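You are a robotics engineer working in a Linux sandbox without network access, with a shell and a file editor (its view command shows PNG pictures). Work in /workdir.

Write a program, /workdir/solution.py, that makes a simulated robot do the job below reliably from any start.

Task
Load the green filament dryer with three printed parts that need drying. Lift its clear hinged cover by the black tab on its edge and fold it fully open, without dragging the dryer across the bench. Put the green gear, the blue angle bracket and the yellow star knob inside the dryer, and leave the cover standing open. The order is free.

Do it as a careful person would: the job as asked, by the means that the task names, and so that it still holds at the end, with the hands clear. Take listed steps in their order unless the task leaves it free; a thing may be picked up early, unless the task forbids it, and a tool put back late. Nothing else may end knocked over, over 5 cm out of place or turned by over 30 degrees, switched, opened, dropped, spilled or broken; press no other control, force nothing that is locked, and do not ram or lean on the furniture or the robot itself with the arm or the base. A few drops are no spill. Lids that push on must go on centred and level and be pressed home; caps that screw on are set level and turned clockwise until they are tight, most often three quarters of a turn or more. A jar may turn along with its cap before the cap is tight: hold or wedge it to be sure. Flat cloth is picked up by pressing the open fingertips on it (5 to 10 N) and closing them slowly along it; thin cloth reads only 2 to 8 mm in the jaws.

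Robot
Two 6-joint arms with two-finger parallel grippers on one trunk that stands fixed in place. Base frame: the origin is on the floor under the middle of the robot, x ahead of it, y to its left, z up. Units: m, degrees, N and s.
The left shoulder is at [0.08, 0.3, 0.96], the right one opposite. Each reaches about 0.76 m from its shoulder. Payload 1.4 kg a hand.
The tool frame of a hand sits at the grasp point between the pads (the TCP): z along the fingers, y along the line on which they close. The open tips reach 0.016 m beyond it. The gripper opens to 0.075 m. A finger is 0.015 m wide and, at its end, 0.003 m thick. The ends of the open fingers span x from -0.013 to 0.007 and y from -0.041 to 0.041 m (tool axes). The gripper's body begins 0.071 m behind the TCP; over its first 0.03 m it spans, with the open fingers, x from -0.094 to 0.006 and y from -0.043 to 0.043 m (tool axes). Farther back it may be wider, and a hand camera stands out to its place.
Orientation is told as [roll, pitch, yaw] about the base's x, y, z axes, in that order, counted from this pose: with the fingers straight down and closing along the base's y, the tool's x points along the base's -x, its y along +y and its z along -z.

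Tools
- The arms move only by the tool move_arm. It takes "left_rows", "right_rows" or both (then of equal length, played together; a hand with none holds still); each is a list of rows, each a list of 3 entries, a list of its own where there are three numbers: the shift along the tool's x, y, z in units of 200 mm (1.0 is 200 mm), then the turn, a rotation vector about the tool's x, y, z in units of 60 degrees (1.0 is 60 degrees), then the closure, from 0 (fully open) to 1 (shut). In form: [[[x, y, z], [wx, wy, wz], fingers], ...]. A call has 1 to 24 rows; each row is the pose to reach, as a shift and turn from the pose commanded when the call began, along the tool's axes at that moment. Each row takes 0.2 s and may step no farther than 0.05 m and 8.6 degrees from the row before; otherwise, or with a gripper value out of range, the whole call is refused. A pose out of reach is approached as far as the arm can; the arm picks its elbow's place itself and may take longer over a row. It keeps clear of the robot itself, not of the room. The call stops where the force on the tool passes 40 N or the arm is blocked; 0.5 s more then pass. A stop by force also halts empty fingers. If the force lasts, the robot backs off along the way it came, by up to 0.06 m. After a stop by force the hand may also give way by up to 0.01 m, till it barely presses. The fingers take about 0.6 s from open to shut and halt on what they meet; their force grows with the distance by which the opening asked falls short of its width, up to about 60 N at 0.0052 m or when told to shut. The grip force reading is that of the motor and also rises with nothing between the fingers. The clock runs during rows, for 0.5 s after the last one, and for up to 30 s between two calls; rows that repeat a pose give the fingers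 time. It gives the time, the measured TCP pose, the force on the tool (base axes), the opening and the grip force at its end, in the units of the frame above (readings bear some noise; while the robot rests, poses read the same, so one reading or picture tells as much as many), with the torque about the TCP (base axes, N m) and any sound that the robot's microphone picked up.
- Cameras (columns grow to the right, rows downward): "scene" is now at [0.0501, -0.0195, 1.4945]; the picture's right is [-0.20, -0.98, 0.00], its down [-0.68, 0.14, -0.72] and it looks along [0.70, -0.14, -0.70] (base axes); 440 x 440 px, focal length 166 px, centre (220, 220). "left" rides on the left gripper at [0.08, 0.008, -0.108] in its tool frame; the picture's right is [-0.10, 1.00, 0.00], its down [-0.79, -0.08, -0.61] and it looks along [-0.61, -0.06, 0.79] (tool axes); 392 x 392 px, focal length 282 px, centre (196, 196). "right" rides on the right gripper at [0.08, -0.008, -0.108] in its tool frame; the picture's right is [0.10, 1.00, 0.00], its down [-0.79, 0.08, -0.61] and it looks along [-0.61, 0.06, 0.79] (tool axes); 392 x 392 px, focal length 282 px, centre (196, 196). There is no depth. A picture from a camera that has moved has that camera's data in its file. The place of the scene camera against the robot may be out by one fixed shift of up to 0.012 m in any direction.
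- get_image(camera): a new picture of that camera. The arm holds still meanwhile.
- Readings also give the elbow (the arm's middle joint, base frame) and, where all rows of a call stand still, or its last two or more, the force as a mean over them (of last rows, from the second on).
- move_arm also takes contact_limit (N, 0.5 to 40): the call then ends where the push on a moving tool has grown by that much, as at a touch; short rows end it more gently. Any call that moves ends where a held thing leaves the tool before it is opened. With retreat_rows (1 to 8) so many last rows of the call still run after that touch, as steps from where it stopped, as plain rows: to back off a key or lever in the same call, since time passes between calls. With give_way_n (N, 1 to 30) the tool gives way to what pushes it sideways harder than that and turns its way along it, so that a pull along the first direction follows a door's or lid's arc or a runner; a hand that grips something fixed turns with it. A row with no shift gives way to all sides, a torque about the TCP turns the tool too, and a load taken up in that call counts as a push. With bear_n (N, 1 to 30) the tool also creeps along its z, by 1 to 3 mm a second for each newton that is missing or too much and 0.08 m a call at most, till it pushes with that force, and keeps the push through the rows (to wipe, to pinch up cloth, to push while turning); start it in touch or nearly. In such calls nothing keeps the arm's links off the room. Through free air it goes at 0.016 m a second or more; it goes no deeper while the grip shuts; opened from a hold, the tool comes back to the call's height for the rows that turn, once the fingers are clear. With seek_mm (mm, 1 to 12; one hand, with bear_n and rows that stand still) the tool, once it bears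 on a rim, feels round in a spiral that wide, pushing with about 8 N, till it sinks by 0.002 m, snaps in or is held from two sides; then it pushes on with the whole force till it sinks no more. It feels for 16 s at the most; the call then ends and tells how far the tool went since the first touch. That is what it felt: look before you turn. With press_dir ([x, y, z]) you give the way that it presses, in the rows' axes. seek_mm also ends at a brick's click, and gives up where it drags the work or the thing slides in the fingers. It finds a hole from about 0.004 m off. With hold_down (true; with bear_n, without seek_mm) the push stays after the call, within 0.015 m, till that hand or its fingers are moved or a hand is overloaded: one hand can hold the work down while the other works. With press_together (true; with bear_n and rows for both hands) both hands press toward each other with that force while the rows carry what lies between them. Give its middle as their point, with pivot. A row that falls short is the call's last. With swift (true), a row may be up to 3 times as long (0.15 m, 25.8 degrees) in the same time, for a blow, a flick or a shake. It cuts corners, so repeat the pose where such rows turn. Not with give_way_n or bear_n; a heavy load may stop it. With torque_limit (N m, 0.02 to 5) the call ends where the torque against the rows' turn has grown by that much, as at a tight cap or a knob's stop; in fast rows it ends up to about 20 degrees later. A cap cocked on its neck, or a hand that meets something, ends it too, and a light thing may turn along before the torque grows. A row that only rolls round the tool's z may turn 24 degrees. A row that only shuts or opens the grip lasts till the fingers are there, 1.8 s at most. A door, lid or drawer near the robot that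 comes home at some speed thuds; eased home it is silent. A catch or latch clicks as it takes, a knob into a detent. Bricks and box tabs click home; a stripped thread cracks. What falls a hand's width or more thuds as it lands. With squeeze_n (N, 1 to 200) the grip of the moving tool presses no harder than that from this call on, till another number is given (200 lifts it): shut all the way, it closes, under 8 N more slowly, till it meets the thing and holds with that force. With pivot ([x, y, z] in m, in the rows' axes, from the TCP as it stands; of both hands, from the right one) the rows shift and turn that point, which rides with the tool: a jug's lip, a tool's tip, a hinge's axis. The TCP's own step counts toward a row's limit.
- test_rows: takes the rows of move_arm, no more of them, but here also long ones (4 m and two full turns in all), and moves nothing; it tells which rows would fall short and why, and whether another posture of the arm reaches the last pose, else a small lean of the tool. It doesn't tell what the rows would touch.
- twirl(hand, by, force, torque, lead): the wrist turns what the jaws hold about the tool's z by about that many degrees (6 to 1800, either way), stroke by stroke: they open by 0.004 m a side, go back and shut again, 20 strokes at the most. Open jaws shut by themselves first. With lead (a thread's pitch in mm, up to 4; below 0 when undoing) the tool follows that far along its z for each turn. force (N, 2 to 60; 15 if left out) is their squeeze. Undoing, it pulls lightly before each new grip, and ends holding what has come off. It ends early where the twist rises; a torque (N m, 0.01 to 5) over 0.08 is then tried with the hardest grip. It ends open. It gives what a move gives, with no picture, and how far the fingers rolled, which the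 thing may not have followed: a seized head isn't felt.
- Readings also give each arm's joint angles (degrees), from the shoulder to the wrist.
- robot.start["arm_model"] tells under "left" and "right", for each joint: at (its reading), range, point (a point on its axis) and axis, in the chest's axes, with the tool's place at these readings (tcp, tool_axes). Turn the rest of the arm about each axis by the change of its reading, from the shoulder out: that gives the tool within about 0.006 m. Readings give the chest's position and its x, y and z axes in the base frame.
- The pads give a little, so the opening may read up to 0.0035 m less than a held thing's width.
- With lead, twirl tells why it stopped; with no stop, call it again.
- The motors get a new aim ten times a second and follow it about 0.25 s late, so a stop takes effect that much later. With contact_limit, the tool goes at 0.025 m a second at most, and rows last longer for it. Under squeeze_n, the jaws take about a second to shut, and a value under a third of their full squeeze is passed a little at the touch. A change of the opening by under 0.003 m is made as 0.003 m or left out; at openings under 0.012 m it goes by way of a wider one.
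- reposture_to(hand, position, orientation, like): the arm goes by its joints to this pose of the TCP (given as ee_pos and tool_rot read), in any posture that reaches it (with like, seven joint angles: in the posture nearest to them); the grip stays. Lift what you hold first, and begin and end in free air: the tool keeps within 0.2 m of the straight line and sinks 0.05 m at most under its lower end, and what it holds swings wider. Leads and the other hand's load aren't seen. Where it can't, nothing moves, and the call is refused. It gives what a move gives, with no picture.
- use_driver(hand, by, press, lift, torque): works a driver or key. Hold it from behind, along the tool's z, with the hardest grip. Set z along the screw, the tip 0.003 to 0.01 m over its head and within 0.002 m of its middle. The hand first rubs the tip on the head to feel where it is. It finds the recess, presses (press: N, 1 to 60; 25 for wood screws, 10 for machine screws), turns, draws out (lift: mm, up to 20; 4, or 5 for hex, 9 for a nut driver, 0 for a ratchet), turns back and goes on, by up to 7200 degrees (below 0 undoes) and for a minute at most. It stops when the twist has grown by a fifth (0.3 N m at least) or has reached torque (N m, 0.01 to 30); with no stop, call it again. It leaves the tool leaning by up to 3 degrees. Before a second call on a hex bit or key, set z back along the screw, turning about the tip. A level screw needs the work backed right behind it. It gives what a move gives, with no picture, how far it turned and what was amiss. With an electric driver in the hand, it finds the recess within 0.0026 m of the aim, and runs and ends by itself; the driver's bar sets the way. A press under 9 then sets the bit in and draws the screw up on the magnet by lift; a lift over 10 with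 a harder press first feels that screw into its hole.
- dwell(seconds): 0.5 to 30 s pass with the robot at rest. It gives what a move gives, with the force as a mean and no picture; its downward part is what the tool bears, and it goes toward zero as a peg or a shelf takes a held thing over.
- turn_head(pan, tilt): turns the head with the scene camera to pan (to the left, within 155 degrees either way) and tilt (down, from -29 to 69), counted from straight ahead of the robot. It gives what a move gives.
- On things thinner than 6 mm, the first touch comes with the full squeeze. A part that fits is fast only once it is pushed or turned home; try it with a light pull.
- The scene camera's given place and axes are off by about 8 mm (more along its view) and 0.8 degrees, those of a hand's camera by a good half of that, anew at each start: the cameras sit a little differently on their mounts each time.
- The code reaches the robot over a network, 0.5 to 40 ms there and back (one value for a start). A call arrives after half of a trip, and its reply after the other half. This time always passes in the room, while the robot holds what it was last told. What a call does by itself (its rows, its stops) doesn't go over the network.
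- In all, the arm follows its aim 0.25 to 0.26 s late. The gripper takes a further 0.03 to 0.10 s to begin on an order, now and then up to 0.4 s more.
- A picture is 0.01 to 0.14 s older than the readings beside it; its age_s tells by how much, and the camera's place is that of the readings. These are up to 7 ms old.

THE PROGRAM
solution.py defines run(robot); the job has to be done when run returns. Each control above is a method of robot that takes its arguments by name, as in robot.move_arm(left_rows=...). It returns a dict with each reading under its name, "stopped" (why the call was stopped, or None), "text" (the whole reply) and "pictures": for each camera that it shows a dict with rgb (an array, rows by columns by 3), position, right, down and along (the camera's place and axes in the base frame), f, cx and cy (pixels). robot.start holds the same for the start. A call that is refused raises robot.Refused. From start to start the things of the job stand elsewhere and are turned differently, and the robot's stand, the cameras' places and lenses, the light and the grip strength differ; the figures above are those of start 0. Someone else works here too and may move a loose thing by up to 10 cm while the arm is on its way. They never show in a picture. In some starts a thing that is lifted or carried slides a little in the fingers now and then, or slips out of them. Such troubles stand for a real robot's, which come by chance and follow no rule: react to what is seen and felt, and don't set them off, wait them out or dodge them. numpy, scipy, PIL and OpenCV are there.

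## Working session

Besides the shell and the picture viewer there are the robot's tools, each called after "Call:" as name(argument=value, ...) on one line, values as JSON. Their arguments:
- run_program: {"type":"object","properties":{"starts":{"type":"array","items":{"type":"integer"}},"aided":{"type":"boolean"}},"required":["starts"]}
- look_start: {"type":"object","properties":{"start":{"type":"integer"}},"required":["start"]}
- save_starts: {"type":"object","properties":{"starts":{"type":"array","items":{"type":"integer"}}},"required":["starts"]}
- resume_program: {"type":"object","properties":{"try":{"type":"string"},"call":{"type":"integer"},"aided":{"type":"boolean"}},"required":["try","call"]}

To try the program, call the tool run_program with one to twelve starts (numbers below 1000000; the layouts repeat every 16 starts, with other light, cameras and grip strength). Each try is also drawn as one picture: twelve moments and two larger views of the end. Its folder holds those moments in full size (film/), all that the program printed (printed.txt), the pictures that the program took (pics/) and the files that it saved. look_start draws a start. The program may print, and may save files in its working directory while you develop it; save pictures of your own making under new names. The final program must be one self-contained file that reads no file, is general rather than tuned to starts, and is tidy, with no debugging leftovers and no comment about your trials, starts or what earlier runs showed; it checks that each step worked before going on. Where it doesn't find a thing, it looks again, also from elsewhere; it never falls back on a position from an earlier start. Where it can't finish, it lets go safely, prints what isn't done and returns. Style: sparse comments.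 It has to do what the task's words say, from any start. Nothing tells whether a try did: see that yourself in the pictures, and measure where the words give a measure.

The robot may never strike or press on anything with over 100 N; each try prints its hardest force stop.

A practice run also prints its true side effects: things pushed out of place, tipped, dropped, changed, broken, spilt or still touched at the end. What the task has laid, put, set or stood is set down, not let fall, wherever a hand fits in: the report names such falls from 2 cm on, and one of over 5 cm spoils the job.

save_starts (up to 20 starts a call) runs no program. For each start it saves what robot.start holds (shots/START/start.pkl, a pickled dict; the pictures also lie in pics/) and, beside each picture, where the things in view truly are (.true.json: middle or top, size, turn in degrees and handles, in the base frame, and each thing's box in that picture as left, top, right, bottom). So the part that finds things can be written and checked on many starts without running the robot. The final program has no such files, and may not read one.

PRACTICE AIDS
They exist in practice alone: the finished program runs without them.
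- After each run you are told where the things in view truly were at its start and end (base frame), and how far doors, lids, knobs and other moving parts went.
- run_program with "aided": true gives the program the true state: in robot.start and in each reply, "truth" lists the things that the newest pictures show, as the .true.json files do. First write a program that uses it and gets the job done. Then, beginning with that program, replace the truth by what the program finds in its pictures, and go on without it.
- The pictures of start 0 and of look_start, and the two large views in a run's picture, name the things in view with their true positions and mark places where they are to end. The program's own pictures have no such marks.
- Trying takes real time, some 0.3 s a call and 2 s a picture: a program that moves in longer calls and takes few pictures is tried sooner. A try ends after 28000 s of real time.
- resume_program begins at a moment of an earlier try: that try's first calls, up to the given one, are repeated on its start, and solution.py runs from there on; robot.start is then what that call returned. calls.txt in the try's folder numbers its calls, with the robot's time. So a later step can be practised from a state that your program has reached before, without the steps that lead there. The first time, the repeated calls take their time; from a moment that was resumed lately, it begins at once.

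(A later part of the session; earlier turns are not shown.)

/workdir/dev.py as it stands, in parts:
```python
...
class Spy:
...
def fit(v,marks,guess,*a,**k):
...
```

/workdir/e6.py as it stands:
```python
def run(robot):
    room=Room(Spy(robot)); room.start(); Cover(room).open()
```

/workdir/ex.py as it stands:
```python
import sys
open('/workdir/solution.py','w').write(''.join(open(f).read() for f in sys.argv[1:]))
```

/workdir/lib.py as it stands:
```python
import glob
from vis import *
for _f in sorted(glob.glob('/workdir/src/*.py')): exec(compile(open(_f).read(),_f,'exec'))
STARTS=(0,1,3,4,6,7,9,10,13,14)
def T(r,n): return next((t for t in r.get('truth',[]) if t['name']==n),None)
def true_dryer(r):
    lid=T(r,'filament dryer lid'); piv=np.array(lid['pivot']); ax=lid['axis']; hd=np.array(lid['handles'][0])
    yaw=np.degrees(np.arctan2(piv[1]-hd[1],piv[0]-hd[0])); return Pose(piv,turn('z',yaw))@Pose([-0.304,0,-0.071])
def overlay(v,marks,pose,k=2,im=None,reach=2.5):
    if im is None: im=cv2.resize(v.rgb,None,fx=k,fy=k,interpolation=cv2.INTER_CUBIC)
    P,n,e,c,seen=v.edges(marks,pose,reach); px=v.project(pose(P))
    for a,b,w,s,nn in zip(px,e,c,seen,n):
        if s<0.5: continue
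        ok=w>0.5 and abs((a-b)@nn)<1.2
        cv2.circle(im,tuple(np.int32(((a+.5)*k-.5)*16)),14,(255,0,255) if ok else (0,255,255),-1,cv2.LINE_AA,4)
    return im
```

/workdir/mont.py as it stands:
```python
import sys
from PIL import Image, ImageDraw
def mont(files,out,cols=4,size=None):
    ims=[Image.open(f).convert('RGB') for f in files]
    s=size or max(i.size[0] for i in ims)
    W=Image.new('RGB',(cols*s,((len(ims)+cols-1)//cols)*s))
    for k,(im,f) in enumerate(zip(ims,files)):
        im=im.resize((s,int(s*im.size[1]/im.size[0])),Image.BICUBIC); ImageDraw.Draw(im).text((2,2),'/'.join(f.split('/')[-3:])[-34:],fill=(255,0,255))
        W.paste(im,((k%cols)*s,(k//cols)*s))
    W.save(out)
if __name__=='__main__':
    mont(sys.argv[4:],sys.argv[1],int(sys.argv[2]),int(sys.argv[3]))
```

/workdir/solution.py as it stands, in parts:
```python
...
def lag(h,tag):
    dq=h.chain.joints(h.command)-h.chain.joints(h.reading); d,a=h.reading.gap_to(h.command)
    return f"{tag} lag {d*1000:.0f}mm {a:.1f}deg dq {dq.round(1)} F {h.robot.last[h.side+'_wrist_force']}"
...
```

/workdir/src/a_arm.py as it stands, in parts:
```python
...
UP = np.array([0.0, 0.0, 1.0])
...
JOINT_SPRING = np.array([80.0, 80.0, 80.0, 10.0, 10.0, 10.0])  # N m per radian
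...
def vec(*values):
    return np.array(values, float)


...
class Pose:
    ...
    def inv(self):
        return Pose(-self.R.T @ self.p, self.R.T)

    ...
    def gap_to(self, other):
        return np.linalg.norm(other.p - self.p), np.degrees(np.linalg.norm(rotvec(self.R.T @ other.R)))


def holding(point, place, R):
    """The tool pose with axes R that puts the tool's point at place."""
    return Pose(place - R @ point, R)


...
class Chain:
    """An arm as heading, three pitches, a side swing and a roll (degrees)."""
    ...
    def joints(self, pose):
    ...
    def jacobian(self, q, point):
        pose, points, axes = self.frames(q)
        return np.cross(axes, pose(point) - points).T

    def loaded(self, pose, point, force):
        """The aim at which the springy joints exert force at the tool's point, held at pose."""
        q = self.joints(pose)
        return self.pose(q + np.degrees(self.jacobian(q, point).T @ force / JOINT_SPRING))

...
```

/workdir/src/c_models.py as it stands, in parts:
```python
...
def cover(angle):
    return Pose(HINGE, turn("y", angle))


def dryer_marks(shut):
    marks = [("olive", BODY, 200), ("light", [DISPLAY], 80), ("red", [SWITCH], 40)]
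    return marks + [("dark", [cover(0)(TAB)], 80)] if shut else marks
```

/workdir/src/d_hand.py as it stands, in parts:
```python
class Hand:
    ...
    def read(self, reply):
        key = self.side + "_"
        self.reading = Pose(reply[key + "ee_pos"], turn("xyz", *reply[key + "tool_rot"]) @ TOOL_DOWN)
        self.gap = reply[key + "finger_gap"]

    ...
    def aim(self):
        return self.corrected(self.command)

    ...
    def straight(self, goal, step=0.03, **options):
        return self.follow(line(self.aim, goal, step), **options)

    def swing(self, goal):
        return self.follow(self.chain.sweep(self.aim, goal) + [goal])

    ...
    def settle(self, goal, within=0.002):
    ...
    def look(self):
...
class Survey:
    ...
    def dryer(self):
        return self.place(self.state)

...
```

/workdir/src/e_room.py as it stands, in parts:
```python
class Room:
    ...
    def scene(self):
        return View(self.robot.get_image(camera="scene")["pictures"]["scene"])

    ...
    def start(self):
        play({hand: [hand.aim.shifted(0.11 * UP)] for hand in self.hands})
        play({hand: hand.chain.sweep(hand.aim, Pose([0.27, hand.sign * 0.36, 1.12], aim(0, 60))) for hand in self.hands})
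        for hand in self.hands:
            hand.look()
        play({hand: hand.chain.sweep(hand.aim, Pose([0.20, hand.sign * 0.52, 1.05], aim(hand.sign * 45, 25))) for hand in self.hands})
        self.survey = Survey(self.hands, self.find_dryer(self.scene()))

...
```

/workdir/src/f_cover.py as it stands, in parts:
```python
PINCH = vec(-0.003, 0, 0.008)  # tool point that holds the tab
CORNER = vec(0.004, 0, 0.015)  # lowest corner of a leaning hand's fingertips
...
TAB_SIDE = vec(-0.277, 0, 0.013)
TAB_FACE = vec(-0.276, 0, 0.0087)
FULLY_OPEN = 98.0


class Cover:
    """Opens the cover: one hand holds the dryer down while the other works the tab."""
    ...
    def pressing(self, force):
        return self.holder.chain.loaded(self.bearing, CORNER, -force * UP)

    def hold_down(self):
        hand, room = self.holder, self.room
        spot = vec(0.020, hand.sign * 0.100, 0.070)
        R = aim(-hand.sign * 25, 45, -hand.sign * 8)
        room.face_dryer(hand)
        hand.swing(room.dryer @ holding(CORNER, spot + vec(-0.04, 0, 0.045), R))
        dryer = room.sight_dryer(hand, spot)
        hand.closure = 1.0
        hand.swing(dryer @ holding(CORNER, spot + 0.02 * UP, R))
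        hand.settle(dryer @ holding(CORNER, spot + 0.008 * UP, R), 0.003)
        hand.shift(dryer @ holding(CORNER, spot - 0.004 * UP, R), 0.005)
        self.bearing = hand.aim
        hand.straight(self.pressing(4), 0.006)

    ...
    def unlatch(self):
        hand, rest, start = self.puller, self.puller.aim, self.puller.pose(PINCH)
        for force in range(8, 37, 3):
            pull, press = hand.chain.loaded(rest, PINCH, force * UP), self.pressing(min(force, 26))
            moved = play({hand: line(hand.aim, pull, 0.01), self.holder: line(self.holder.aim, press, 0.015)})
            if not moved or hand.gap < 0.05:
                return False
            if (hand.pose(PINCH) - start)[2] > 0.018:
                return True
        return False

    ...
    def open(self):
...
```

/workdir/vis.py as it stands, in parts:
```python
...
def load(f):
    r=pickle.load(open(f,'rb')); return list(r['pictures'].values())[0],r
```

```bash
cd /workdir && cat > m1.py <<'E'
from lib import *
for s in (0,4,6,14,3):
    st=pickle.load(open(f'shots/{s}/start.pkl','rb')); D=true_dryer(load(f'runs/009_start{s}/scene.pkl')[1])
    sides=('left','right') if D.p[1]>-0.02 else ('right','left')
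    ch=Chain(st['arm_model'][sides[0]],st['chest position']); P=holding(PINCH,D(cover(0)(TAB_SIDE)),D.R@aim(0,42))
    J=ch.jacobian(ch.joints(P),PINCH); C=J/JOINT_SPRING@J.T
    print(s,D.p.round(2),'straight up F per 50mm',np.linalg.solve(C,[0,0,.05]).round(1))
    for bx in (0,0.2,0.4,0.6):
        F=D.R@vec(-bx,0,1)*20; L=ch.loaded(P,PINCH,F); print('  pull back',bx,'lag',((L(PINCH)-P(PINCH))*1000).round(),np.round(P.gap_to(L),3),np.degrees(J.T@F/JOINT_SPRING).round(1))
    sg=-1 if sides[1]=='right' else 1
    ch=Chain(st['arm_model'][sides[1]],st['chest position'])
    for y,l,sd in ((25,45,8),(10,40,15),(0,38,20)):
      P=D@holding(CORNER,vec(.02,sg*.1,.07),aim(-sg*y,l,-sg*sd))
      print('  press',y,l,sd,[np.round(P.gap_to(ch.loaded(P,CORNER,D.R@vec(bx,0,-1)*15)),3).tolist() for bx in (0,0.3,0.5)])
E
python3 m1.py
```

```text
0 [0.4  0.   0.85] straight up F per 50mm [-9.7  4.  16.1]
  pull back 0 lag [ 45. -23. 119.] [ 0.127 23.446] [  0.   -6.5  -4.9 -11.2   6.1   0. ]
  pull back 0.2 lag [ 30. -27. 103.] [ 0.109 18.909] [-0.9 -6.4 -4.4 -7.8  3.9  0. ]
  pull back 0.4 lag [ 13. -29.  88.] [ 0.092 14.64 ] [-1.7 -6.4 -3.9 -4.3  1.7  0. ]
  pull back 0.6 lag [ -4. -30.  74.] [ 0.078 10.936] [-2.6 -6.3 -3.4 -0.9 -0.6  0. ]
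  press 25 45 8 [[0.104, 20.836], [0.08, 15.379], [0.066, 12.423]]
  press 10 40 15 [[0.099, 19.865], [0.075, 14.352], [0.061, 11.444]]
  press 0 38 20 [[0.1, 20.034], [0.076, 14.579], [0.062, 11.711]]
4 [ 0.35 -0.05  0.85] straight up F per 50mm [-13.6  -4.9  22. ]
  pull back 0 lag [ 47.  25. 103.] [ 0.113 22.34 ] [  0.   -5.4  -4.9 -11.2  -6.2  -0. ]
  pull back 0.2 lag [33. 27. 87.] [ 0.095 17.776] [ 0.7 -5.4 -4.3 -7.7 -3.9 -0. ]
  pull back 0.4 lag [17. 27. 72.] [ 0.077 13.45 ] [ 1.4 -5.3 -3.7 -4.3 -1.7 -0. ]
  pull back 0.6 lag [ 1. 26. 57.] [0.062 9.664] [ 2.1 -5.3 -3.2 -0.9  0.6 -0. ]
  press 25 45 8 [[0.105, 21.046], [0.083, 16.32], [0.071, 13.851]]
  press 10 40 15 [[0.1, 20.113], [0.078, 15.291], [0.066, 12.843]]
  press 0 38 20 [[0.101, 20.35], [0.079, 15.549], [0.067, 13.113]]
6 [ 0.39 -0.    0.85] straight up F per 50mm [-9.6  3.9 16.5]
  pull back 0 lag [ 44. -22. 114.] [ 0.121 22.658] [  0.   -6.3  -4.9 -10.5   6.6   0. ]
  pull back 0.2 lag [ 28. -26.  99.] [ 0.104 18.295] [-0.9 -6.3 -4.4 -7.3  4.2  0. ]
  pull back 0.4 lag [ 12. -29.  85.] [ 0.089 14.246] [-1.8 -6.2 -3.9 -4.   1.8  0. ]
  pull back 0.6 lag [ -6. -31.  71.] [ 0.076 10.844] [-2.7 -6.2 -3.4 -0.8 -0.6  0. ]
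  press 25 45 8 [[0.103, 20.617], [0.078, 15.06], [0.063, 12.044]]
  press 10 40 15 [[0.097, 19.643], [0.073, 14.036], [0.059, 11.074]]
  press 0 38 20 [[0.098, 19.8], [0.074, 14.257], [0.06, 11.339]]
14 [0.45 0.15 0.85] straight up F per 50mm [-14.7   2.9  19.9]
  pull back 0 lag [ 59. -16. 130.] [ 0.14  25.901] [  0.   -6.1  -5.3 -14.4   3.1  -0. ]
  pull back 0.2 lag [ 44. -18. 108.] [ 0.115 20.494] [-0.4 -6.  -4.5 -9.9  2.  -0. ]
  pull back 0.4 lag [ 28. -18.  87.] [ 0.091 15.15 ] [-0.9 -5.9 -3.8 -5.4  0.9 -0. ]
  pull back 0.6 lag [ 11. -17.  67.] [0.069 9.964] [-1.3 -5.9 -3.  -1.  -0.3 -0. ]
  press 25 45 8 [[0.123, 22.668], [0.104, 18.154], [0.095, 15.799]]
  press 10 40 15 [[0.117, 21.745], [0.099, 17.139], [0.09, 14.79]]
  press 0 38 20 [[0.118, 21.994], [0.1, 17.403], [0.091, 15.065]]
3 [ 0.4  -0.05  0.85] straight up F per 50mm [-12.1  -4.2  18.7]
  pull back 0 lag [ 50.  23. 117.] [ 0.126 23.821] [  0.   -6.   -5.  -12.1  -5.4   0. ]
  pull back 0.2 lag [35. 26. 99.] [ 0.106 19.029] [ 0.7 -6.  -4.4 -8.4 -3.5  0. ]
  pull back 0.4 lag [19. 27. 82.] [ 0.087 14.434] [ 1.4 -5.9 -3.8 -4.6 -1.5  0. ]
  pull back 0.6 lag [ 2. 26. 67.] [ 0.07  10.281] [ 2.1 -5.9 -3.2 -0.9  0.5  0. ]
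  press 25 45 8 [[0.109, 21.396], [0.086, 16.349], [0.074, 13.656]]
  press 10 40 15 [[0.103, 20.444], [0.081, 15.321], [0.069, 12.656]]
  press 0 38 20 [[0.104, 20.656], [0.082, 15.568], [0.07, 12.928]]
```

```bash
cd /workdir && python3 - <<'E'
s=open('src/f_cover.py').read()
s=s.replace('''        return self.holder.chain.loaded(self.bearing, CORNER, -force * UP)
''','''        way = self.room.dryer.R @ vec(0.12, -0.05 * self.holder.sign, -1)
        aims = (self.holder.chain.loaded(self.bearing, CORNER, f * way) for f in np.arange(force, 0, -0.5))
        return next(pose for pose in aims if self.bearing.gap_to(pose)[0] < MOST_LAG)

    def pulling(self, rest, force):
        """Pull up, and the more toward the robot, where the arm is stiffer, the harder the pull."""
        for back in np.arange(0.25, 0.8, 0.05):
            pose = self.puller.chain.loaded(rest, PINCH, self.room.dryer.R @ vec(-back, 0, 1) * force)
            if rest.gap_to(pose)[0] < MOST_LAG:
                return pose
''')
s=s.replace('''        for force in range(8, 37, 3):
            pull, press = hand.chain.loaded(rest, PINCH, force * UP), self.pressing(min(force, 26))
''','''        for force in range(8, 33, 2):
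            pull, press = self.pulling(rest, force), self.pressing(force)
            if pull is None:
                break
''').replace('''> 0.018:
''','''> 0.015:
                print("catch", force)
''')
s=s.replace("FULLY_OPEN = 98.0\n","FULLY_OPEN = 98.0\nMOST_LAG = 0.102  # an arm that trails its aim by more is stopped as blocked\n")
s=s.replace("aim(-hand.sign * 25, 45, -hand.sign * 8)","aim(-hand.sign * 15, 41, -hand.sign * 14)").replace("vec(0.020, hand.sign * 0.100, 0.070)","vec(0.016, hand.sign * 0.100, 0.070)")
s=s.replace('''        hand.swing(dryer @ holding(CORNER, spot + 0.02 * UP, R))
        hand.settle(dryer @ holding(CORNER, spot + 0.008 * UP, R), 0.003)
''','''        hand.swing(dryer @ holding(CORNER, spot + 0.03 * UP, R))
        hand.settle(dryer @ holding(CORNER, spot + 0.012 * UP, R), 0.004)
''')
open('src/f_cover.py','w').write(s)
E
python3 ex.py src/*.py dev.py e6.py
```

```text
(no output)
```

Call:
run_program(starts=[0,3,14], aided=true)

```text
start 0: the program ran to its end; ended at 86 s after 56 calls; force stops 0; side effects: none; picture: runs/013_start0/film.png
truly, at the start (base frame, m): filament dryer lid middle [0.57, 0.0, 0.955], turned to -0.0 degrees (shut 0.0, open 98.0); plastic gear middle [0.36, -0.196, 0.858], turned 153.0 degrees; filament dryer well top [0.575, 0.0, 0.88], turned -90.0 degrees; plastic bracket middle [0.495, 0.16, 0.868], turned 10.0 degrees; yellow knob middle [0.559, 0.177, 0.867], turned -5.0 degrees; filament dryer middle [0.553, 0.0, 0.885], turned -90.0 degrees; plywood blank middle [0.404, -0.31, 0.853], turned -91.0 degrees; plywood blank middle [0.404, -0.422, 0.853], turned -87.0 degrees; filament spool middle [0.469, 0.405, 0.882], turned 157.0 degrees; filament dryer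 heat dial middle [0.391, -0.084, 0.878], turned to 0.0 degrees (shut 0.0, open 120.0); plywood blank middle [0.404, -0.534, 0.853], turned -93.0 degrees; laser engraver lid middle [0.707, -0.41, 0.987], turned to 0.0 degrees (shut 0.0, open 88.0)
truly, at the end (base frame, m): filament dryer lid middle [0.764, -0.003, 1.051], turned to 98.0 degrees (shut 0.0, open 98.0); plastic gear middle [0.36, -0.196, 0.858], turned 153.0 degrees; filament dryer well top [0.58, 0.001, 0.88], turned -91.0 degrees; plastic bracket middle [0.495, 0.16, 0.868], turned 10.0 degrees; yellow knob middle [0.559, 0.177, 0.867], turned -5.0 degrees; filament dryer middle [0.558, 0.002, 0.885], turned -91.0 degrees; plywood blank middle [0.404, -0.534, 0.853], turned -93.0 degrees; plywood blank middle [0.404, -0.422, 0.853], turned -87.0 degrees; laser engraver stop key middle [0.481, -0.52, 0.905], slid to -0.0 (shut 0.0, open 0.002); laser engraver start key middle [0.481, -0.47, 0.905], slid to -0.0 (shut 0.0, open 0.002); filament spool middle [0.469, 0.405, 0.882], turned 157.0 degrees; plywood blank middle [0.404, -0.31, 0.853], turned -91.0 degrees
truly, parts that move: filament dryer lid turns from 0 (shut) to 98 (open) degrees: -0 at the start, -0 to 98 on the way, 98 at the end; filament dryer heat dial turns from 0 (shut) to 120 (open) degrees: 0 at the start, 0 to 0 on the way, 0 at the end; laser engraver lid turns from 0 (shut) to 88 (open) degrees: 0 at the start, 0 to 0 on the way, 0 at the end; laser engraver switch turns from -7 (shut) to 7 (open) degrees: -7 at the start, -7 to -7 on the way, -7 at the end; filament dryer switch turns from -7 (shut) to 7 (open) degrees: -7 at the start, -7 to -7 on the way, -7 at the end; laser engraver stop key slides from 0 (shut) to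 2 (open) mm: -0 at the start, -0 to -0 on the way, -0 at the end; laser engraver start key slides from 0 (shut) to 2 (open) mm: -0 at the start, -0 to -0 on the way, -0 at the end
catch 26
angle 87.33814635115885
angle None

start 3: the program ran to its end; ended at 81 s after 55 calls; force stops 0; side effects: none; picture: runs/013_start3/film.png
truly, at the start (base frame, m): filament dryer lid middle [0.57, -0.05, 0.955], turned to -0.0 degrees (shut 0.0, open 98.0); plastic gear middle [0.431, -0.27, 0.858], turned 26.0 degrees; filament dryer well top [0.575, -0.05, 0.88], turned -90.0 degrees; plastic bracket middle [0.443, 0.12, 0.868], turned -137.0 degrees; yellow knob middle [0.565, 0.122, 0.867], turned -138.0 degrees; filament dryer middle [0.553, -0.05, 0.885], turned -90.0 degrees; plywood blank middle [0.404, -0.36, 0.853], turned -91.0 degrees; filament spool middle [0.469, 0.355, 0.882], turned 157.0 degrees; filament dryer heat dial middle [0.391, -0.134, 0.878], turned to 0.0 degrees (shut 0.0, open 120.0); plywood blank middle [0.404, -0.472, 0.853], turned -87.0 degrees; filament dryer switch middle [0.394, 0.04, 0.882], turned to -7.0 degrees (shut -7.0, open 7.0); plywood blank middle [0.404, -0.584, 0.853], turned -93.0 degrees; filament printer bed middle [0.679, 0.53, 0.928], slid to 0.0 (shut -0.085, open 0.015); laser engraver lid middle [0.707, -0.46, 0.987], turned to 0.0 degrees (shut 0.0, open 88.0)
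truly, at the end (base frame, m): filament dryer lid middle [0.768, -0.044, 1.051], turned to 98.0 degrees (shut 0.0, open 98.0); plastic gear middle [0.431, -0.27, 0.858], turned 26.0 degrees; filament dryer well top [0.585, -0.053, 0.88], turned -87.0 degrees; plastic bracket middle [0.443, 0.12, 0.868], turned -137.0 degrees; yellow knob middle [0.565, 0.122, 0.867], turned -138.0 degrees; filament dryer middle [0.562, -0.054, 0.885], turned -87.0 degrees; plywood blank middle [0.404, -0.472, 0.853], turned -87.0 degrees; plywood blank middle [0.404, -0.584, 0.853], turned -93.0 degrees; laser engraver start key middle [0.481, -0.52, 0.905], slid to -0.0 (shut 0.0, open 0.002); laser engraver stop key middle [0.481, -0.57, 0.905], slid to -0.0 (shut 0.0, open 0.002); plywood blank middle [0.404, -0.36, 0.853], turned -91.0 degrees; filament spool middle [0.469, 0.355, 0.882], turned 157.0 degrees; laser engraver switch middle [0.478, -0.28, 0.905], turned to -7.0 degrees (shut -7.0, open 7.0)
truly, parts that move: filament dryer lid turns from 0 (shut) to 98 (open) degrees: -0 at the start, -0 to 98 on the way, 98 at the end; filament dryer heat dial turns from 0 (shut) to 120 (open) degrees: 0 at the start, 0 to 0 on the way, 0 at the end; filament dryer switch turns from -7 (shut) to 7 (open) degrees: -7 at the start, -7 to -7 on the way, -7 at the end; filament printer bed slides from -85 (shut) to 15 (open) mm: 0 at the start, 0 to 0 on the way, 0 at the end; laser engraver lid turns from 0 (shut) to 88 (open) degrees: 0 at the start, 0 to 0 on the way, 0 at the end; laser engraver switch turns from -7 (shut) to 7 (open) degrees: -7 at the start, -7 to -7 on the way, -7 at the end; filament printer switch turns from -7 (shut) to 7 (open) degrees: -7 at the start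, -7 to -7 on the way, -7 at the end; laser engraver start key slides from 0 (shut) to 2 (open) mm: -0 at the start, -0 to -0 on the way, -0 at the end
catch 20
angle 89.92894908658305
angle None

start 14: the program crashed; ended at 14 s after 9 calls; force stops 0; side effects: none; picture: runs/013_start14/film.png
truly, at the start (base frame, m): filament dryer lid middle [0.62, 0.15, 0.955], turned to -0.0 degrees (shut 0.0, open 98.0); plastic gear middle [0.413, -0.043, 0.858], turned -11.0 degrees; filament dryer well top [0.625, 0.15, 0.88], turned -90.0 degrees; plastic bracket middle [0.462, 0.386, 0.868], turned 61.0 degrees; yellow knob middle [0.584, 0.317, 0.867], turned 55.0 degrees; filament dryer middle [0.603, 0.15, 0.885], turned -90.0 degrees; plywood blank middle [0.454, -0.272, 0.853], turned -87.0 degrees; plywood blank middle [0.454, -0.384, 0.853], turned -93.0 degrees; laser engraver start key middle [0.531, -0.32, 0.905], slid to -0.0 (shut 0.0, open 0.002); filament dryer switch middle [0.444, 0.24, 0.882], turned to -7.0 degrees (shut -7.0, open 7.0); plywood blank middle [0.454, -0.16, 0.853], turned -91.0 degrees; laser engraver switch middle [0.528, -0.08, 0.905], turned to -7.0 degrees (shut -7.0, open 7.0); filament dryer heat dial middle [0.441, 0.066, 0.878], turned to 0.0 degrees (shut 0.0, open 120.0); filament spool middle [0.519, 0.555, 0.882], turned 157.0 degrees; laser engraver lid middle [0.757, -0.26, 0.987], turned to 0.0 degrees (shut 0.0, open 88.0)
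truly, at the end (base frame, m): filament dryer lid middle [0.62, 0.15, 0.955], turned to -0.0 degrees (shut 0.0, open 98.0); plastic gear middle [0.413, -0.043, 0.858], turned -11.0 degrees; filament dryer well top [0.625, 0.15, 0.88], turned -90.0 degrees; plastic bracket middle [0.462, 0.386, 0.868], turned 61.0 degrees; yellow knob middle [0.584, 0.317, 0.867], turned 55.0 degrees; filament dryer middle [0.603, 0.15, 0.885], turned -90.0 degrees; filament dryer heat dial middle [0.441, 0.066, 0.878], turned to 0.0 degrees (shut 0.0, open 120.0); filament dryer switch middle [0.444, 0.24, 0.882], turned to -7.0 degrees (shut -7.0, open 7.0); plywood blank middle [0.454, -0.16, 0.853], turned -91.0 degrees; filament spool middle [0.519, 0.555, 0.882], turned 157.0 degrees; filament dryer cord middle [0.799, 0.154, 0.881]; plywood blank middle [0.454, -0.272, 0.853], turned -87.0 degrees
truly, parts that move: filament dryer lid turns from 0 (shut) to 98 (open) degrees: -0 at the start, -0 to -0 on the way, -0 at the end; laser engraver start key slides from 0 (shut) to 2 (open) mm: -0 at the start, -0 to -0 on the way, -0 at the end; filament dryer switch turns from -7 (shut) to 7 (open) degrees: -7 at the start, -7 to -7 on the way, -7 at the end; laser engraver switch turns from -7 (shut) to 7 (open) degrees: -7 at the start, -7 to -7 on the way, -7 at the end; filament dryer heat dial turns from 0 (shut) to 120 (open) degrees: 0 at the start, 0 to 0 on the way, 0 at the end; laser engraver lid turns from 0 (shut) to 88 (open) degrees: 0 at the start, 0 to 0 on the way, 0 at the end; laser engraver stop key slides from 0 (shut) to 2 (open) mm: -0 at the start, -0 to -0 on the way, -0 at the end
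Traceback (most recent call last):
  File "solution.py", line 726, in run
    room=Room(Spy(robot)); room.start(); Cover(room).open()
                                         ~~~~~~~~~~~~~~~~^^
  File "solution.py", line 667, in open
    self.hold_down()
    ~~~~~~~~~~~~~~^^
  File "solution.py", line 581, in hold_down
    room.face_dryer(hand)
    ~~~~~~~~~~~~~~~^^^^^^
  File "solution.py", line 535, in face_dryer
    self.sight_dryer(hand)
    ~~~~~~~~~~~~~~~~^^^^^^
  File "solution.py", line 528, in sight_dryer
    if share < 0.5 or not self.survey.update(hand, seen):
                          ~~~~~~~~~~~~~~~~~~^^^^^^^^^^^^
  File "solution.py", line 723, in upd
    ok=_upd(s,h,seen); log('   survey',ok,h.offsets.round(1),s.state[12:].round(4)); return ok
  File "solution.py", line 474, in update
    error = miss(self.state)
  File "solution.py", line 471, in miss
    tool = self.place(state).inv() @ hand.chain.pose(q + state[k:k + 6])
                                                     ~~^~~~~~~~~~~~~~~~
TypeError: unsupported operand type(s) for +: 'NoneType' and 'float'
```

```bash
cd /workdir && cat > sh.sh <<'E'
#!/bin/bash
# sh.sh RUN from to
grep -v -E 'calibrate|find_dryer' runs/$1/dev.txt | sed -n "$2,$3p" | sed -E 's/open>//; s/gap ([0-9.]+) ([0-9.]+)/g\1 \2/; s/ +/ /g; s/\. /  /g; s/ +/ /g; s/; the commanded pose is now the measured one//; s/, 0.885\]/]/' | cut -c1-${4:-170}
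E
chmod +x sh.sh; ./sh.sh 013_start0 14 90; echo; ./sh.sh 013_start3 30 90 | grep -v ' survey'
```

```text
12 r 19.0 hold_down>swing [ 0.41 -0.106 0.964] e [-3 -2 0.] F [-4 -1 -1.] g0.0 42.8 lid -0.0 ([0.553, 0.0], -90.0, 0)
13 r 19.9 hold_down>settle>shift [ 0.416 -0.103 0.952] e [ 1 -1 7.] F [-1 -0 2.] g0.0 42.7 lid -0.0 ([0.553, 0.0], -90.0, 0)
14 r 20.7 hold_down>settle>shift [ 0.412 -0.103 0.944] e [1 0 6.] F [-0 0 2.] g0.0 42.4 lid -0.0 ([0.553, 0.0], -90.0, 0)
15 r 21.8 hold_down>shift [ 0.415 -0.102 0.936] e [ 4 2 12.] F [-0 0 5.] g0.0 43.0 lid -0.0 ([0.553, 0.0], -90.0, 0)
16 r 23.1 hold_down [ 0.414 -0.102 0.935] e [15 10 30.] F [-1 0 9.] g0.0 43.0 lid -0.0 ([0.553, 0.0], -90.0, 0)
17 l 25.4 take_tab>face_dryer>swing [0.271 0.3 1.081] e [1 0 1.] F [1 2 4.] g0.075 0.2 lid -0.0 ([0.553, 0.0], -90.0, 0)
18 l 28.6 take_tab>face_dryer>swing [0.35 0.022 0.978] e [-2 1 -2.] F [-1 3 -2.] g0.075 0.1 lid -0.0 ([0.553, 0.0], -90.0, 0)
 fit 14 take_tab>face_dryer>sight_dryer olive share 0.80 at [ 0.4035 -0.0115 0.8519] moved [ 1.3 -11.7 1.9] [-3.6 0.7 2.8]
 survey True [-0.4 0 0.2 0.5 1.4 -3.6] [ 0.4027 -0.0003 -0.3579]
20 l 30.7 take_tab>swing [ 0.389 -0.002 0.954] e [-3 -1 -1.] F [-3 4 1.] g0.075 0.1 lid -0.0 ([0.553, 0.0], -90.0, 0)
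 fit 16 take_tab>sight_dryer olive share 0.84 at [0.4021 0.0007 0.8508] moved [-0.5 1 0.8] [-0.2 0.3 0.2]
 survey True [-0.5 0.1 0.2 0.4 1.5 -3.6] [ 0.4026 -0.0002 -0.3225]
22 l 32.6 take_tab>settle>shift [0.411 0.002 0.946] e [-3 1 1.] F [-3 4 -2.] g0.075 0.0 lid -0.0 ([0.553, 0.0], -90.0, 0)
23 l 33.4 take_tab>settle>shift [0.411 0.001 0.945] e [-2 2 1.] F [-3 4 -1.] g0.075 0.1 lid -0.0 ([0.553, 0.0], -90.0, 0)
 fit 18 take_tab>sight_dryer olive share 0.79 at [0.4013 0.0008 0.8506] moved [-1.3 1.1 0.6] [-0.5 0.6 -0.6]
 survey True [-0.6 0.2 0.1 0.4 1.9 -3.5] [ 0.4024 0.0002 -0.3189]
25 l 35.3 take_tab>settle>shift [0.421 0.001 0.939] e [-3 2 3.] F [-2 4 -0.] g0.075 0.1 lid -0.0 ([0.553, 0.0], -90.0, 0)
26 l 36.0 take_tab>settle>shift [0.422 0.001 0.939] e [-3 2 5.] F [-2 1 0.] g0.075 0.1 lid -0.0 ([0.553, 0.0], -90.0, 0)
27 l 37.6 take_tab>grip [0.423 0.001 0.938] e [-1 1 4.] F [-6 6 0.] g0.056 43.5 lid 0.0 ([0.553, 0.0], -90.0, 0)
28 l 39.1 unlatch [ 0.422 -0.001 0.941] e [-14 13 -31.] F [-1 2 -5.] g0.056 43.5 lid 0.0 ([0.553, 0.0], -90.0, 0)
28 r 39.1 unlatch [ 0.414 -0.103 0.934] e [28 17 45.] F [-4 -2 10.] g0.0 42.8 lid 0.0 ([0.553, 0.0], -90.0, 0)
29 l 40.0 unlatch [ 0.422 -0.001 0.941] e [-17 16 -40.] F [-1 1 -6.] g0.056 43.1 lid 0.1 ([0.553, 0.0], -90.0, 0)
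29 r 40.0 unlatch [ 0.413 -0.103 0.934] e [35 22 53.] F [-4 -2 13.] g0.0 42.8 lid 0.1 ([0.553, 0.0], -90.0, 0)
30 l 41.0 unlatch [ 0.423 -0.001 0.942] e [-19 18 -50.] F [ 1 -0 -9.] g0.056 43.3 lid 0.1 ([0.553, 0.0], -90.0, 0)
30 r 41.0 unlatch [ 0.413 -0.103 0.933] e [42 27 60.] F [-3 -2 15.] g0.0 43.2 lid 0.1 ([0.553, 0.0], -90.0, 0)
31 l 41.9 unlatch [ 0.423 -0.001 0.942] e [-21 20 -59.] F [ -0 4 -12.] g0.056 43.4 lid 0.1 ([0.553, 0.0], -90.0, 0)
31 r 41.9 unlatch [ 0.413 -0.104 0.932] e [49 30 66.] F [-4 0 17.] g0.0 43.3 lid 0.1 ([0.553, 0.0], -90.0, 0)
32 l 42.8 unlatch [ 0.423 -0.001 0.943] e [-23 23 -69.] F [ -0 2 -12.] g0.056 43.7 lid 0.1 ([0.553, 0.0], -90.0, 0)
32 r 42.8 unlatch [ 0.412 -0.104 0.93 ] e [55 35 71.] F [-5 -2 17.] g0.0 43.2 lid 0.1 ([0.553, 0.0], -90.0, 0)
33 l 43.8 unlatch [ 0.423 -0.001 0.943] e [-25 25 -79.] F [ 2 1 -14.] g0.056 43.6 lid 0.1 ([0.553, 0.0], -90.0, 0)
33 r 43.8 unlatch [ 0.412 -0.105 0.927] e [63 39 75.] F [-2 -2 20.] g0.0 43.2 lid 0.1 ([0.553, 0.0], -90.0, 0)
34 l 44.5 unlatch [ 0.423 -0.001 0.944] e [-22 27 -84.] F [ 2 1 -15.] g0.056 43.2 lid 0.1 ([0.553, 0.0], -90.0, 0)
34 r 44.5 unlatch [ 0.412 -0.105 0.927] e [63 39 75.] F [-4 -1 20.] g0.0 43.1 lid 0.1 ([0.553, 0.0], -90.0, 0)
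35 l 45.2 unlatch [ 0.423 -0.002 0.945] e [-15 30 -86.] F [ 6 -1 -16.] g0.056 43.5 lid 0.2 ([0.553, 0.0], -90.0, 0)
35 r 45.2 unlatch [ 0.412 -0.105 0.927] e [63 39 75.] F [-3 -2 20.] g0.0 43.5 lid 0.2 ([0.553, 0.0], -90.0, 0)
36 l 46.2 unlatch [ 0.421 -0.002 0.944] e [ -1 32 -82.] F [ 11 0 -17.] g0.056 43.4 lid 0.2 ([0.553, 0.0], -90.0, 0)
36 r 46.2 unlatch [ 0.411 -0.105 0.927] e [63 39 75.] F [-3 -1 20.] g0.0 43.3 lid 0.2 ([0.553, 0.0], -90.0, 0)
37 l 47.1 unlatch [ 0.428 -0.003 0.998] e [ 18 34 -27.] F [12 -2 -4.] g0.056 44.2 lid 12.2 ([0.552, 0.0], -90.0, 0)
37 r 47.1 unlatch [ 0.412 -0.105 0.927] e [63 39 75.] F [-3 -2 20.] g0.0 43.4 lid 12.2 ([0.552, 0.0], -90.0, 0)
38 l 48.6 swing_up [0.437 0.001 1.017] e [2 0 9.] F [-2 3 -2.] g0.056 18.3 lid 16.9 ([0.552, 0.0], -90.0, 0)
39 r 50.2 swing_up [ 0.414 -0.103 0.934] e [28 18 45.] F [-3 -2 12.] g0.0 43.3 lid 16.7 ([0.552, 0.0], -90.0, 0)
40 l 55.5 swing_up [0.697 0.002 1.195] e [-2 3 1.] F [-13 9 -4.] g0.056 18.1 lid 87.6 ([0.552, 0.0], -90.0, 0)
41 l 56.6 let_go>grip [0.696 0 1.194] e [-2 1 -0.] F [-11 6 -3.] g0.075 0.0 lid 98.0 ([0.553, 0.0], -90.0, 0)
42 l 57.9 let_go [ 0.648 -0.003 1.198] e [ 4 -2 -8.] F [ 8 -5 2.] g0.075 0.0 lid 98.0 ([0.553, 0.0], -90.0, 0)
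43 l 59.3 fold_back [0.654 0.004 1.184] e [ 4 -2 -7.] F [ 3 -2 -0.] g0.075 0.0 lid 98.0 ([0.553, 0.0], -90.0, 0)
 fit 20 fold_back>see_tab dark share 0.69 at [0.7026 0.007 1.1762] moved [ 3.3 8.4 -19.8] [ 0.2 -0 0.1]
45 l 65.3 fold_back>grip [0.654 0.003 1.182] e [ 3 -2 -9.] F [ 2 -2 -0.] g0.001 0.1 lid 98.0 ([0.553, 0.0], -90.0, 0)
46 l 66.4 fold_back>settle>shift [0.671 0.015 1.184] e [-4 -1 2.] F [-12 3 -4.] g0.001 0.0 lid 98.0 ([0.553, 0.0], -90.0, 0)
47 l 67.3 fold_back>settle>shift [0.679 0.013 1.176] e [-4 -2 5.] F [-11 5 -4.] g0.001 0.1 lid 98.0 ([0.553, 0.0], -90.0, 0)
48 l 69.9 fold_back [0.731 0.01 1.183] e [0 0 0.] F [-3 1 2.] g0.001 0.1 [('left hand out of reach, approached as far as the arm can', 'row 10 (row 10: the arm is stretch
49 l 71.0 fold_back [0.708 0.019 1.163] e [ 11 6 -12.] F [14 -4 4.] g0.001 0.0 lid 98.0 ([0.558, 0.002], -91.0, 0)
50 l 72.3 fold_back [0.708 0.019 1.157] e [ 10 5 -18.] F [ 2 -0 -0.] g0.0747 0.2 lid 98.0 ([0.558, 0.002], -91.0, 0)
 fit 22 fold_back>see_tab dark share 0.49 at [ 0.7597 -0.0056 1.2038] moved [13.5 -3.9 10.5] [-1.4 0.7 -0.1]
52 r 74.4 open [ 0.41 -0.104 0.947] e [-2 0 -7.] F [-1 -0 -1.] g0.0 42.6 lid 98.0 ([0.558, 0.002], -91.0, 0)
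53 r 76.9 park>swing [ 0.269 -0.3 1.079] e [-1 0 -1.] F [ 1 1 -3.] g0.0 42.8 lid 98.0 ([0.558, 0.002], -91.0, 0)
54 r 79.2 park>swing [ 0.198 -0.518 1.049] e [-2 2 -1.] F [-1 3 -2.] g0.0 42.6 lid 98.0 ([0.558, 0.002], -91.0, 0)
55 l 83.8 park>swing [0.273 0.295 1.074] e [ 3 -5 -6.] F [ 1 -1 3.] g0.0747 0.1 lid 98.0 ([0.558, 0.002], -91.0, 0)
56 l 86.1 park>swing [0.195 0.512 1.04 ] e [ -5 -8 -10.] F [ 1 -2 -3.] g0.0747 0.1 lid 98.0 ([0.558, 0.002], -91.0, 0)

25 r 33.1 take_tab>settle>shift [ 0.418 -0.044 0.94 ] e [-2 1 5.] F [2 1 2.] g0.0749 0.0 lid -0.0 ([0.553, -0.05], -90.0, 0)
26 r 33.8 take_tab>settle>shift [ 0.419 -0.045 0.938] e [0 2 6.] F [-4 -4 0.] g0.0749 0.0 lid -0.0 ([0.553, -0.05], -90.0, 0)
27 r 34.6 take_tab>settle>shift [ 0.418 -0.045 0.938] e [2 4 7.] F [-1 -1 2.] g0.0749 0.0 lid -0.0 ([0.553, -0.05], -90.0, 0)
28 r 36.1 take_tab>grip [ 0.419 -0.047 0.938] e [3 2 7.] F [ 0 -0 -1.] g0.056 46.2 lid -0.0 ([0.553, -0.05], -90.0, 0)
29 r 37.4 unlatch [ 0.419 -0.045 0.939] e [-12 -8 -26.] F [-0 -0 -4.] g0.056 46.4 lid 0.0 ([0.553, -0.05], -90.0, 0)
29 l 37.4 unlatch [0.408 0.057 0.934] e [ 28 -21 46.] F [-1 0 11.] g0.0 39.4 lid 0.0 ([0.553, -0.05], -90.0, 0)
30 r 38.3 unlatch [ 0.419 -0.045 0.94 ] e [-14 -10 -34.] F [ 1 1 -5.] g0.056 46.1 lid 0.0 ([0.553, -0.05], -90.0, 0)
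30 l 38.3 unlatch [0.408 0.057 0.933] e [ 34 -27 53.] F [-4 3 12.] g0.0 40.6 lid 0.0 ([0.553, -0.05], -90.0, 0)
31 r 39.2 unlatch [ 0.419 -0.045 0.941] e [-17 -13 -42.] F [ 0 -3 -9.] g0.056 46.1 lid 0.1 ([0.553, -0.05], -90.0, 0)
31 l 39.2 unlatch [0.407 0.056 0.932] e [ 40 -32 60.] F [-4 3 12.] g0.0 39.7 lid 0.1 ([0.553, -0.05], -90.0, 0)
32 r 39.9 unlatch [ 0.419 -0.045 0.941] e [-20 -15 -51.] F [ 2 -1 -11.] g0.056 47.1 lid 0.1 ([0.553, -0.05], -90.0, 0)
32 l 39.9 unlatch [0.406 0.057 0.931] e [ 47 -37 67.] F [-4 2 15.] g0.0 39.5 lid 0.1 ([0.553, -0.05], -90.0, 0)
33 r 40.6 unlatch [ 0.419 -0.045 0.942] e [-22 -17 -60.] F [ 2 0 -12.] g0.056 46.1 lid 0.1 ([0.553, -0.05], -90.0, 0)
33 l 40.6 unlatch [0.406 0.058 0.931] e [ 54 -42 73.] F [-5 3 16.] g0.0 39.7 lid 0.1 ([0.553, -0.05], -90.0, 0)
34 r 41.5 unlatch [ 0.419 -0.045 0.943] e [-25 -19 -68.] F [ 6 3 -12.] g0.056 46.2 lid 0.2 ([0.553, -0.05], -90.0, 0)
34 l 41.5 unlatch [0.405 0.057 0.93 ] e [ 57 -46 77.] F [-5 3 17.] g0.0 39.4 lid 0.2 ([0.553, -0.05], -90.0, 0)
35 r 42.5 unlatch [ 0.423 -0.045 0.974] e [-23 -21 -46.] F [-3 -3 -5.] g0.056 45.9 lid 7.3 ([0.553, -0.05], -90.0, 0)
35 l 42.5 unlatch [0.406 0.058 0.93 ] e [ 58 -45 76.] F [-5 3 18.] g0.0 39.8 lid 7.3 ([0.553, -0.05], -90.0, 0)
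36 r 44.0 swing_up [ 0.428 -0.047 0.99 ] e [ 2 -0 5.] F [-4 -3 -3.] g0.056 22.9 lid 11.3 ([0.553, -0.05], -90.0, 0)
37 l 45.3 swing_up [0.408 0.057 0.934] e [ 28 -21 45.] F [-5 2 8.] g0.0 39.9 lid 11.3 ([0.553, -0.05], -90.0, 0)
39 r 51.7 swing_up [ 0.698 -0.046 1.192] e [-2 -3 -1.] F [-16 -8 -4.] g0.056 21.1 lid 88.4 ([0.553, -0.05], -90.0, 0)
40 r 52.8 let_go>grip [ 0.698 -0.045 1.195] e [-2 -1 2.] F [-4 -2 -1.] g0.0749 0.1 lid 98.0 ([0.553, -0.05], -90.0, 0)
41 r 54.1 let_go [ 0.649 -0.043 1.199] e [ 4 1 -6.] F [8 4 2.] g0.0749 0.1 lid 98.0 ([0.553, -0.05], -90.0, 0)
42 r 55.5 fold_back [ 0.653 -0.046 1.182] e [ 2 3 -10.] F [ 4 2 -1.] g0.0749 0.1 lid 98.0 ([0.553, -0.05], -90.0, 0)
 fit 12 fold_back>see_tab dark share 0.72 at [ 0.7092 -0.0487 1.1798] moved [ 8.6 -5.7 -16.3] [ 0.1 0.1 -0.1]
44 r 61.1 fold_back>grip [ 0.653 -0.047 1.183] e [ 2 3 -9.] F [ 2 1 -1.] g0.0 0.1 lid 98.0 ([0.553, -0.05], -90.0, 0)
45 r 62.2 fold_back>settle>shift [ 0.68 -0.056 1.189] e [-3 1 3.] F [-9 -3 -3.] g0.0 0.1 lid 98.0 ([0.553, -0.05], -90.0, 0)
46 r 63.1 fold_back>settle>shift [ 0.685 -0.054 1.178] e [-3 2 4.] F [-8 -2 -2.] g0.0 0.0 lid 98.0 ([0.553, -0.05], -90.0, 0)
47 r 65.3 fold_back [ 0.728 -0.048 1.181] e [-10 8 13.] F [-18 -4 -3.] g0.0 0.1 lid 98.0 ([0.562, -0.054], -87.0, 0)
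48 r 66.6 fold_back [ 0.698 -0.055 1.173] e [ 3 -1 -6.] F [9 3 2.] g0.0 0.0 lid 98.0 ([0.562, -0.054], -87.0, 0)
49 r 67.7 fold_back [ 0.697 -0.054 1.17 ] e [ 3 0 -8.] F [1 0 0.] g0.0749 0.0 lid 98.0 ([0.562, -0.054], -87.0, 0)
 fit 13 fold_back>see_tab dark share 0.41 at [ 0.7496 -0.0401 1.1956] moved [5.4 2.4 2.8] [ 1.6 -0.1 0.3]
51 l 69.5 open [0.404 0.059 0.947] e [-0 1 -8.] F [-0 -1 -3.] g0.0 40.1 lid 98.0 ([0.562, -0.054], -87.0, 0)
52 l 72.2 park>swing [0.271 0.3 1.078] e [ 1 0 -2.] F [ 2 -0 0.] g0.0 39.3 lid 98.0 ([0.562, -0.054], -87.0, 0)
53 l 74.5 park>swing [0.2 0.519 1.049] e [-0 -1 -1.] F [-1 -2 -4.] g0.0 39.6 lid 98.0 ([0.562, -0.054], -87.0, 0)
54 r 78.9 park>swing [ 0.273 -0.298 1.083] e [3 2 3.] F [2 1 2.] g0.0749 0.1 lid 98.0 ([0.562, -0.054], -87.0, 0)
55 r 81.2 park>swing [ 0.2 -0.518 1.049] e [-0 2 -1.] F [ 1 2 -3.] g0.0749 0.1 lid 98.0 ([0.562, -0.054], -87.0, 0)
```

```bash
cd /workdir
cat > e7.py <<'E'
def run(robot):
    room=Room(Spy(robot)); room.start(); c=Cover(room); c.hold_down()
    h=c.holder
    for k in np.arange(0,1.0,0.12):
        ok=h.straight(h.chain.loaded(c.bearing,CORNER,13*vec(k,0.3*k,-1)),0.01)
        v=h.look(); seen,sh=v.fit(dryer_marks(True),room.dryer,0.01,2.5,2.5)
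        print(round(k,2),ok,'tip',(seen.inv()(h.pose(CORNER))*1000).round(1),round(sh,2),'read',(room.dryer.inv()(h.pose(CORNER))*1000).round(1),h.robot.last[h.side+'_wrist_force'],(T(h.robot.last,'filament dryer') or {}).get('centre'))
E
python3 ex.py src/*.py dev.py e7.py; python3 mont.py pics/m.png 2 600 runs/013_start0/fit02[02].jpg
```

```text
(no output)
```

Call:
run_program(starts=[3], aided=true)

```text
start 3: the program ran to its end; ended at 37 s after 34 calls; force stops 0; side effects: dryer is still touched; dryer lid is still touched; picture: runs/014_start3/film.png
truly, at the start (base frame, m): filament dryer lid middle [0.57, -0.05, 0.955], turned to -0.0 degrees (shut 0.0, open 98.0); plastic gear middle [0.431, -0.27, 0.858], turned 26.0 degrees; filament dryer well top [0.575, -0.05, 0.88], turned -90.0 degrees; plastic bracket middle [0.443, 0.12, 0.868], turned -137.0 degrees; yellow knob middle [0.565, 0.122, 0.867], turned -138.0 degrees; filament dryer middle [0.553, -0.05, 0.885], turned -90.0 degrees; plywood blank middle [0.404, -0.36, 0.853], turned -91.0 degrees; filament spool middle [0.469, 0.355, 0.882], turned 157.0 degrees; filament dryer heat dial middle [0.391, -0.134, 0.878], turned to 0.0 degrees (shut 0.0, open 120.0); plywood blank middle [0.404, -0.472, 0.853], turned -87.0 degrees; filament dryer switch middle [0.394, 0.04, 0.882], turned to -7.0 degrees (shut -7.0, open 7.0); plywood blank middle [0.404, -0.584, 0.853], turned -93.0 degrees; filament printer bed middle [0.679, 0.53, 0.928], slid to 0.0 (shut -0.085, open 0.015); laser engraver lid middle [0.707, -0.46, 0.987], turned to 0.0 degrees (shut 0.0, open 88.0)
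truly, at the end (base frame, m): filament dryer lid middle [0.57, -0.05, 0.955], turned to -0.0 degrees (shut 0.0, open 98.0); plastic gear middle [0.431, -0.27, 0.858], turned 26.0 degrees; filament dryer well top [0.575, -0.05, 0.88], turned -90.0 degrees; plastic bracket middle [0.443, 0.12, 0.868], turned -137.0 degrees; yellow knob middle [0.565, 0.122, 0.867], turned -138.0 degrees; filament dryer middle [0.553, -0.05, 0.885], turned -90.0 degrees; filament dryer switch middle [0.394, 0.04, 0.882], turned to -7.0 degrees (shut -7.0, open 7.0); filament dryer heat dial middle [0.391, -0.134, 0.878], turned to 0.0 degrees (shut 0.0, open 120.0); plywood blank middle [0.404, -0.472, 0.853], turned -87.0 degrees; plywood blank middle [0.404, -0.584, 0.853], turned -93.0 degrees; filament spool middle [0.469, 0.355, 0.882], turned 157.0 degrees; laser engraver start key middle [0.481, -0.52, 0.905], slid to -0.0 (shut 0.0, open 0.002); plywood blank middle [0.404, -0.36, 0.853], turned -91.0 degrees; filament dryer plug middle [0.82, -0.05, 0.871], turned -90.0 degrees
truly, parts that move: filament dryer lid turns from 0 (shut) to 98 (open) degrees: -0 at the start, -0 to -0 on the way, -0 at the end; filament dryer heat dial turns from 0 (shut) to 120 (open) degrees: 0 at the start, 0 to 0 on the way, 0 at the end; filament dryer switch turns from -7 (shut) to 7 (open) degrees: -7 at the start, -7 to -7 on the way, -7 at the end; filament printer bed slides from -85 (shut) to 15 (open) mm: 0 at the start, 0 to 0 on the way, 0 at the end; laser engraver lid turns from 0 (shut) to 88 (open) degrees: 0 at the start, 0 to 0 on the way, 0 at the end; laser engraver switch turns from -7 (shut) to 7 (open) degrees: -7 at the start, -7 to -7 on the way, -7 at the end; laser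 engraver start key slides from 0 (shut) to 2 (open) mm: -0 at the start, -0 to -0 on the way, -0 at the end
0.0 True tip [19.2 98.5 73.8] 0.78 read [13.7 97.9 68.3] [-3.2, 2.0, 14.9] [0.553, -0.05, 0.885]
0.12 True tip [19.2 98.4 73.9] 0.78 read [15.6 99.2 68.7] [-5.0, 1.8, 14.7] [0.553, -0.05, 0.885]
0.24 True tip [19.2 98.4 73.9] 0.77 read [16.5 99.8 69.2] [-5.9, 1.6, 13.0] [0.553, -0.05, 0.885]
0.36 True tip [19.2 98.6 73.9] 0.78 read [ 17.3 100.1  69.3] [-6.0, -0.1, 16.2] [0.553, -0.05, 0.885]
0.48 True tip [19.2 98.5 73.9] 0.78 read [ 17.9 101.   69.2] [-9.3, 1.4, 15.5] [0.553, -0.05, 0.885]
0.6 True tip [19.4 98.3 73.8] 0.79 read [ 18.5 101.7  69.4] [-8.6, 0.3, 13.6] [0.553, -0.05, 0.885]
0.72 True tip [ 24.8 102.2  74. ] 0.76 read [ 24.2 105.8  69.6] [-10.6, 0.1, 13.3] [0.553, -0.05, 0.885]
0.84 True tip [ 31.1 106.6  73.9] 0.73 read [ 30.3 110.7  69.8] [-11.5, -1.0, 11.8] [0.553, -0.05, 0.885]
0.96 True tip [ 31.1 106.6  73.9] 0.74 read [ 31.1 111.1  69.7] [-10.7, -1.7, 13.1] [0.553, -0.05, 0.885]
```

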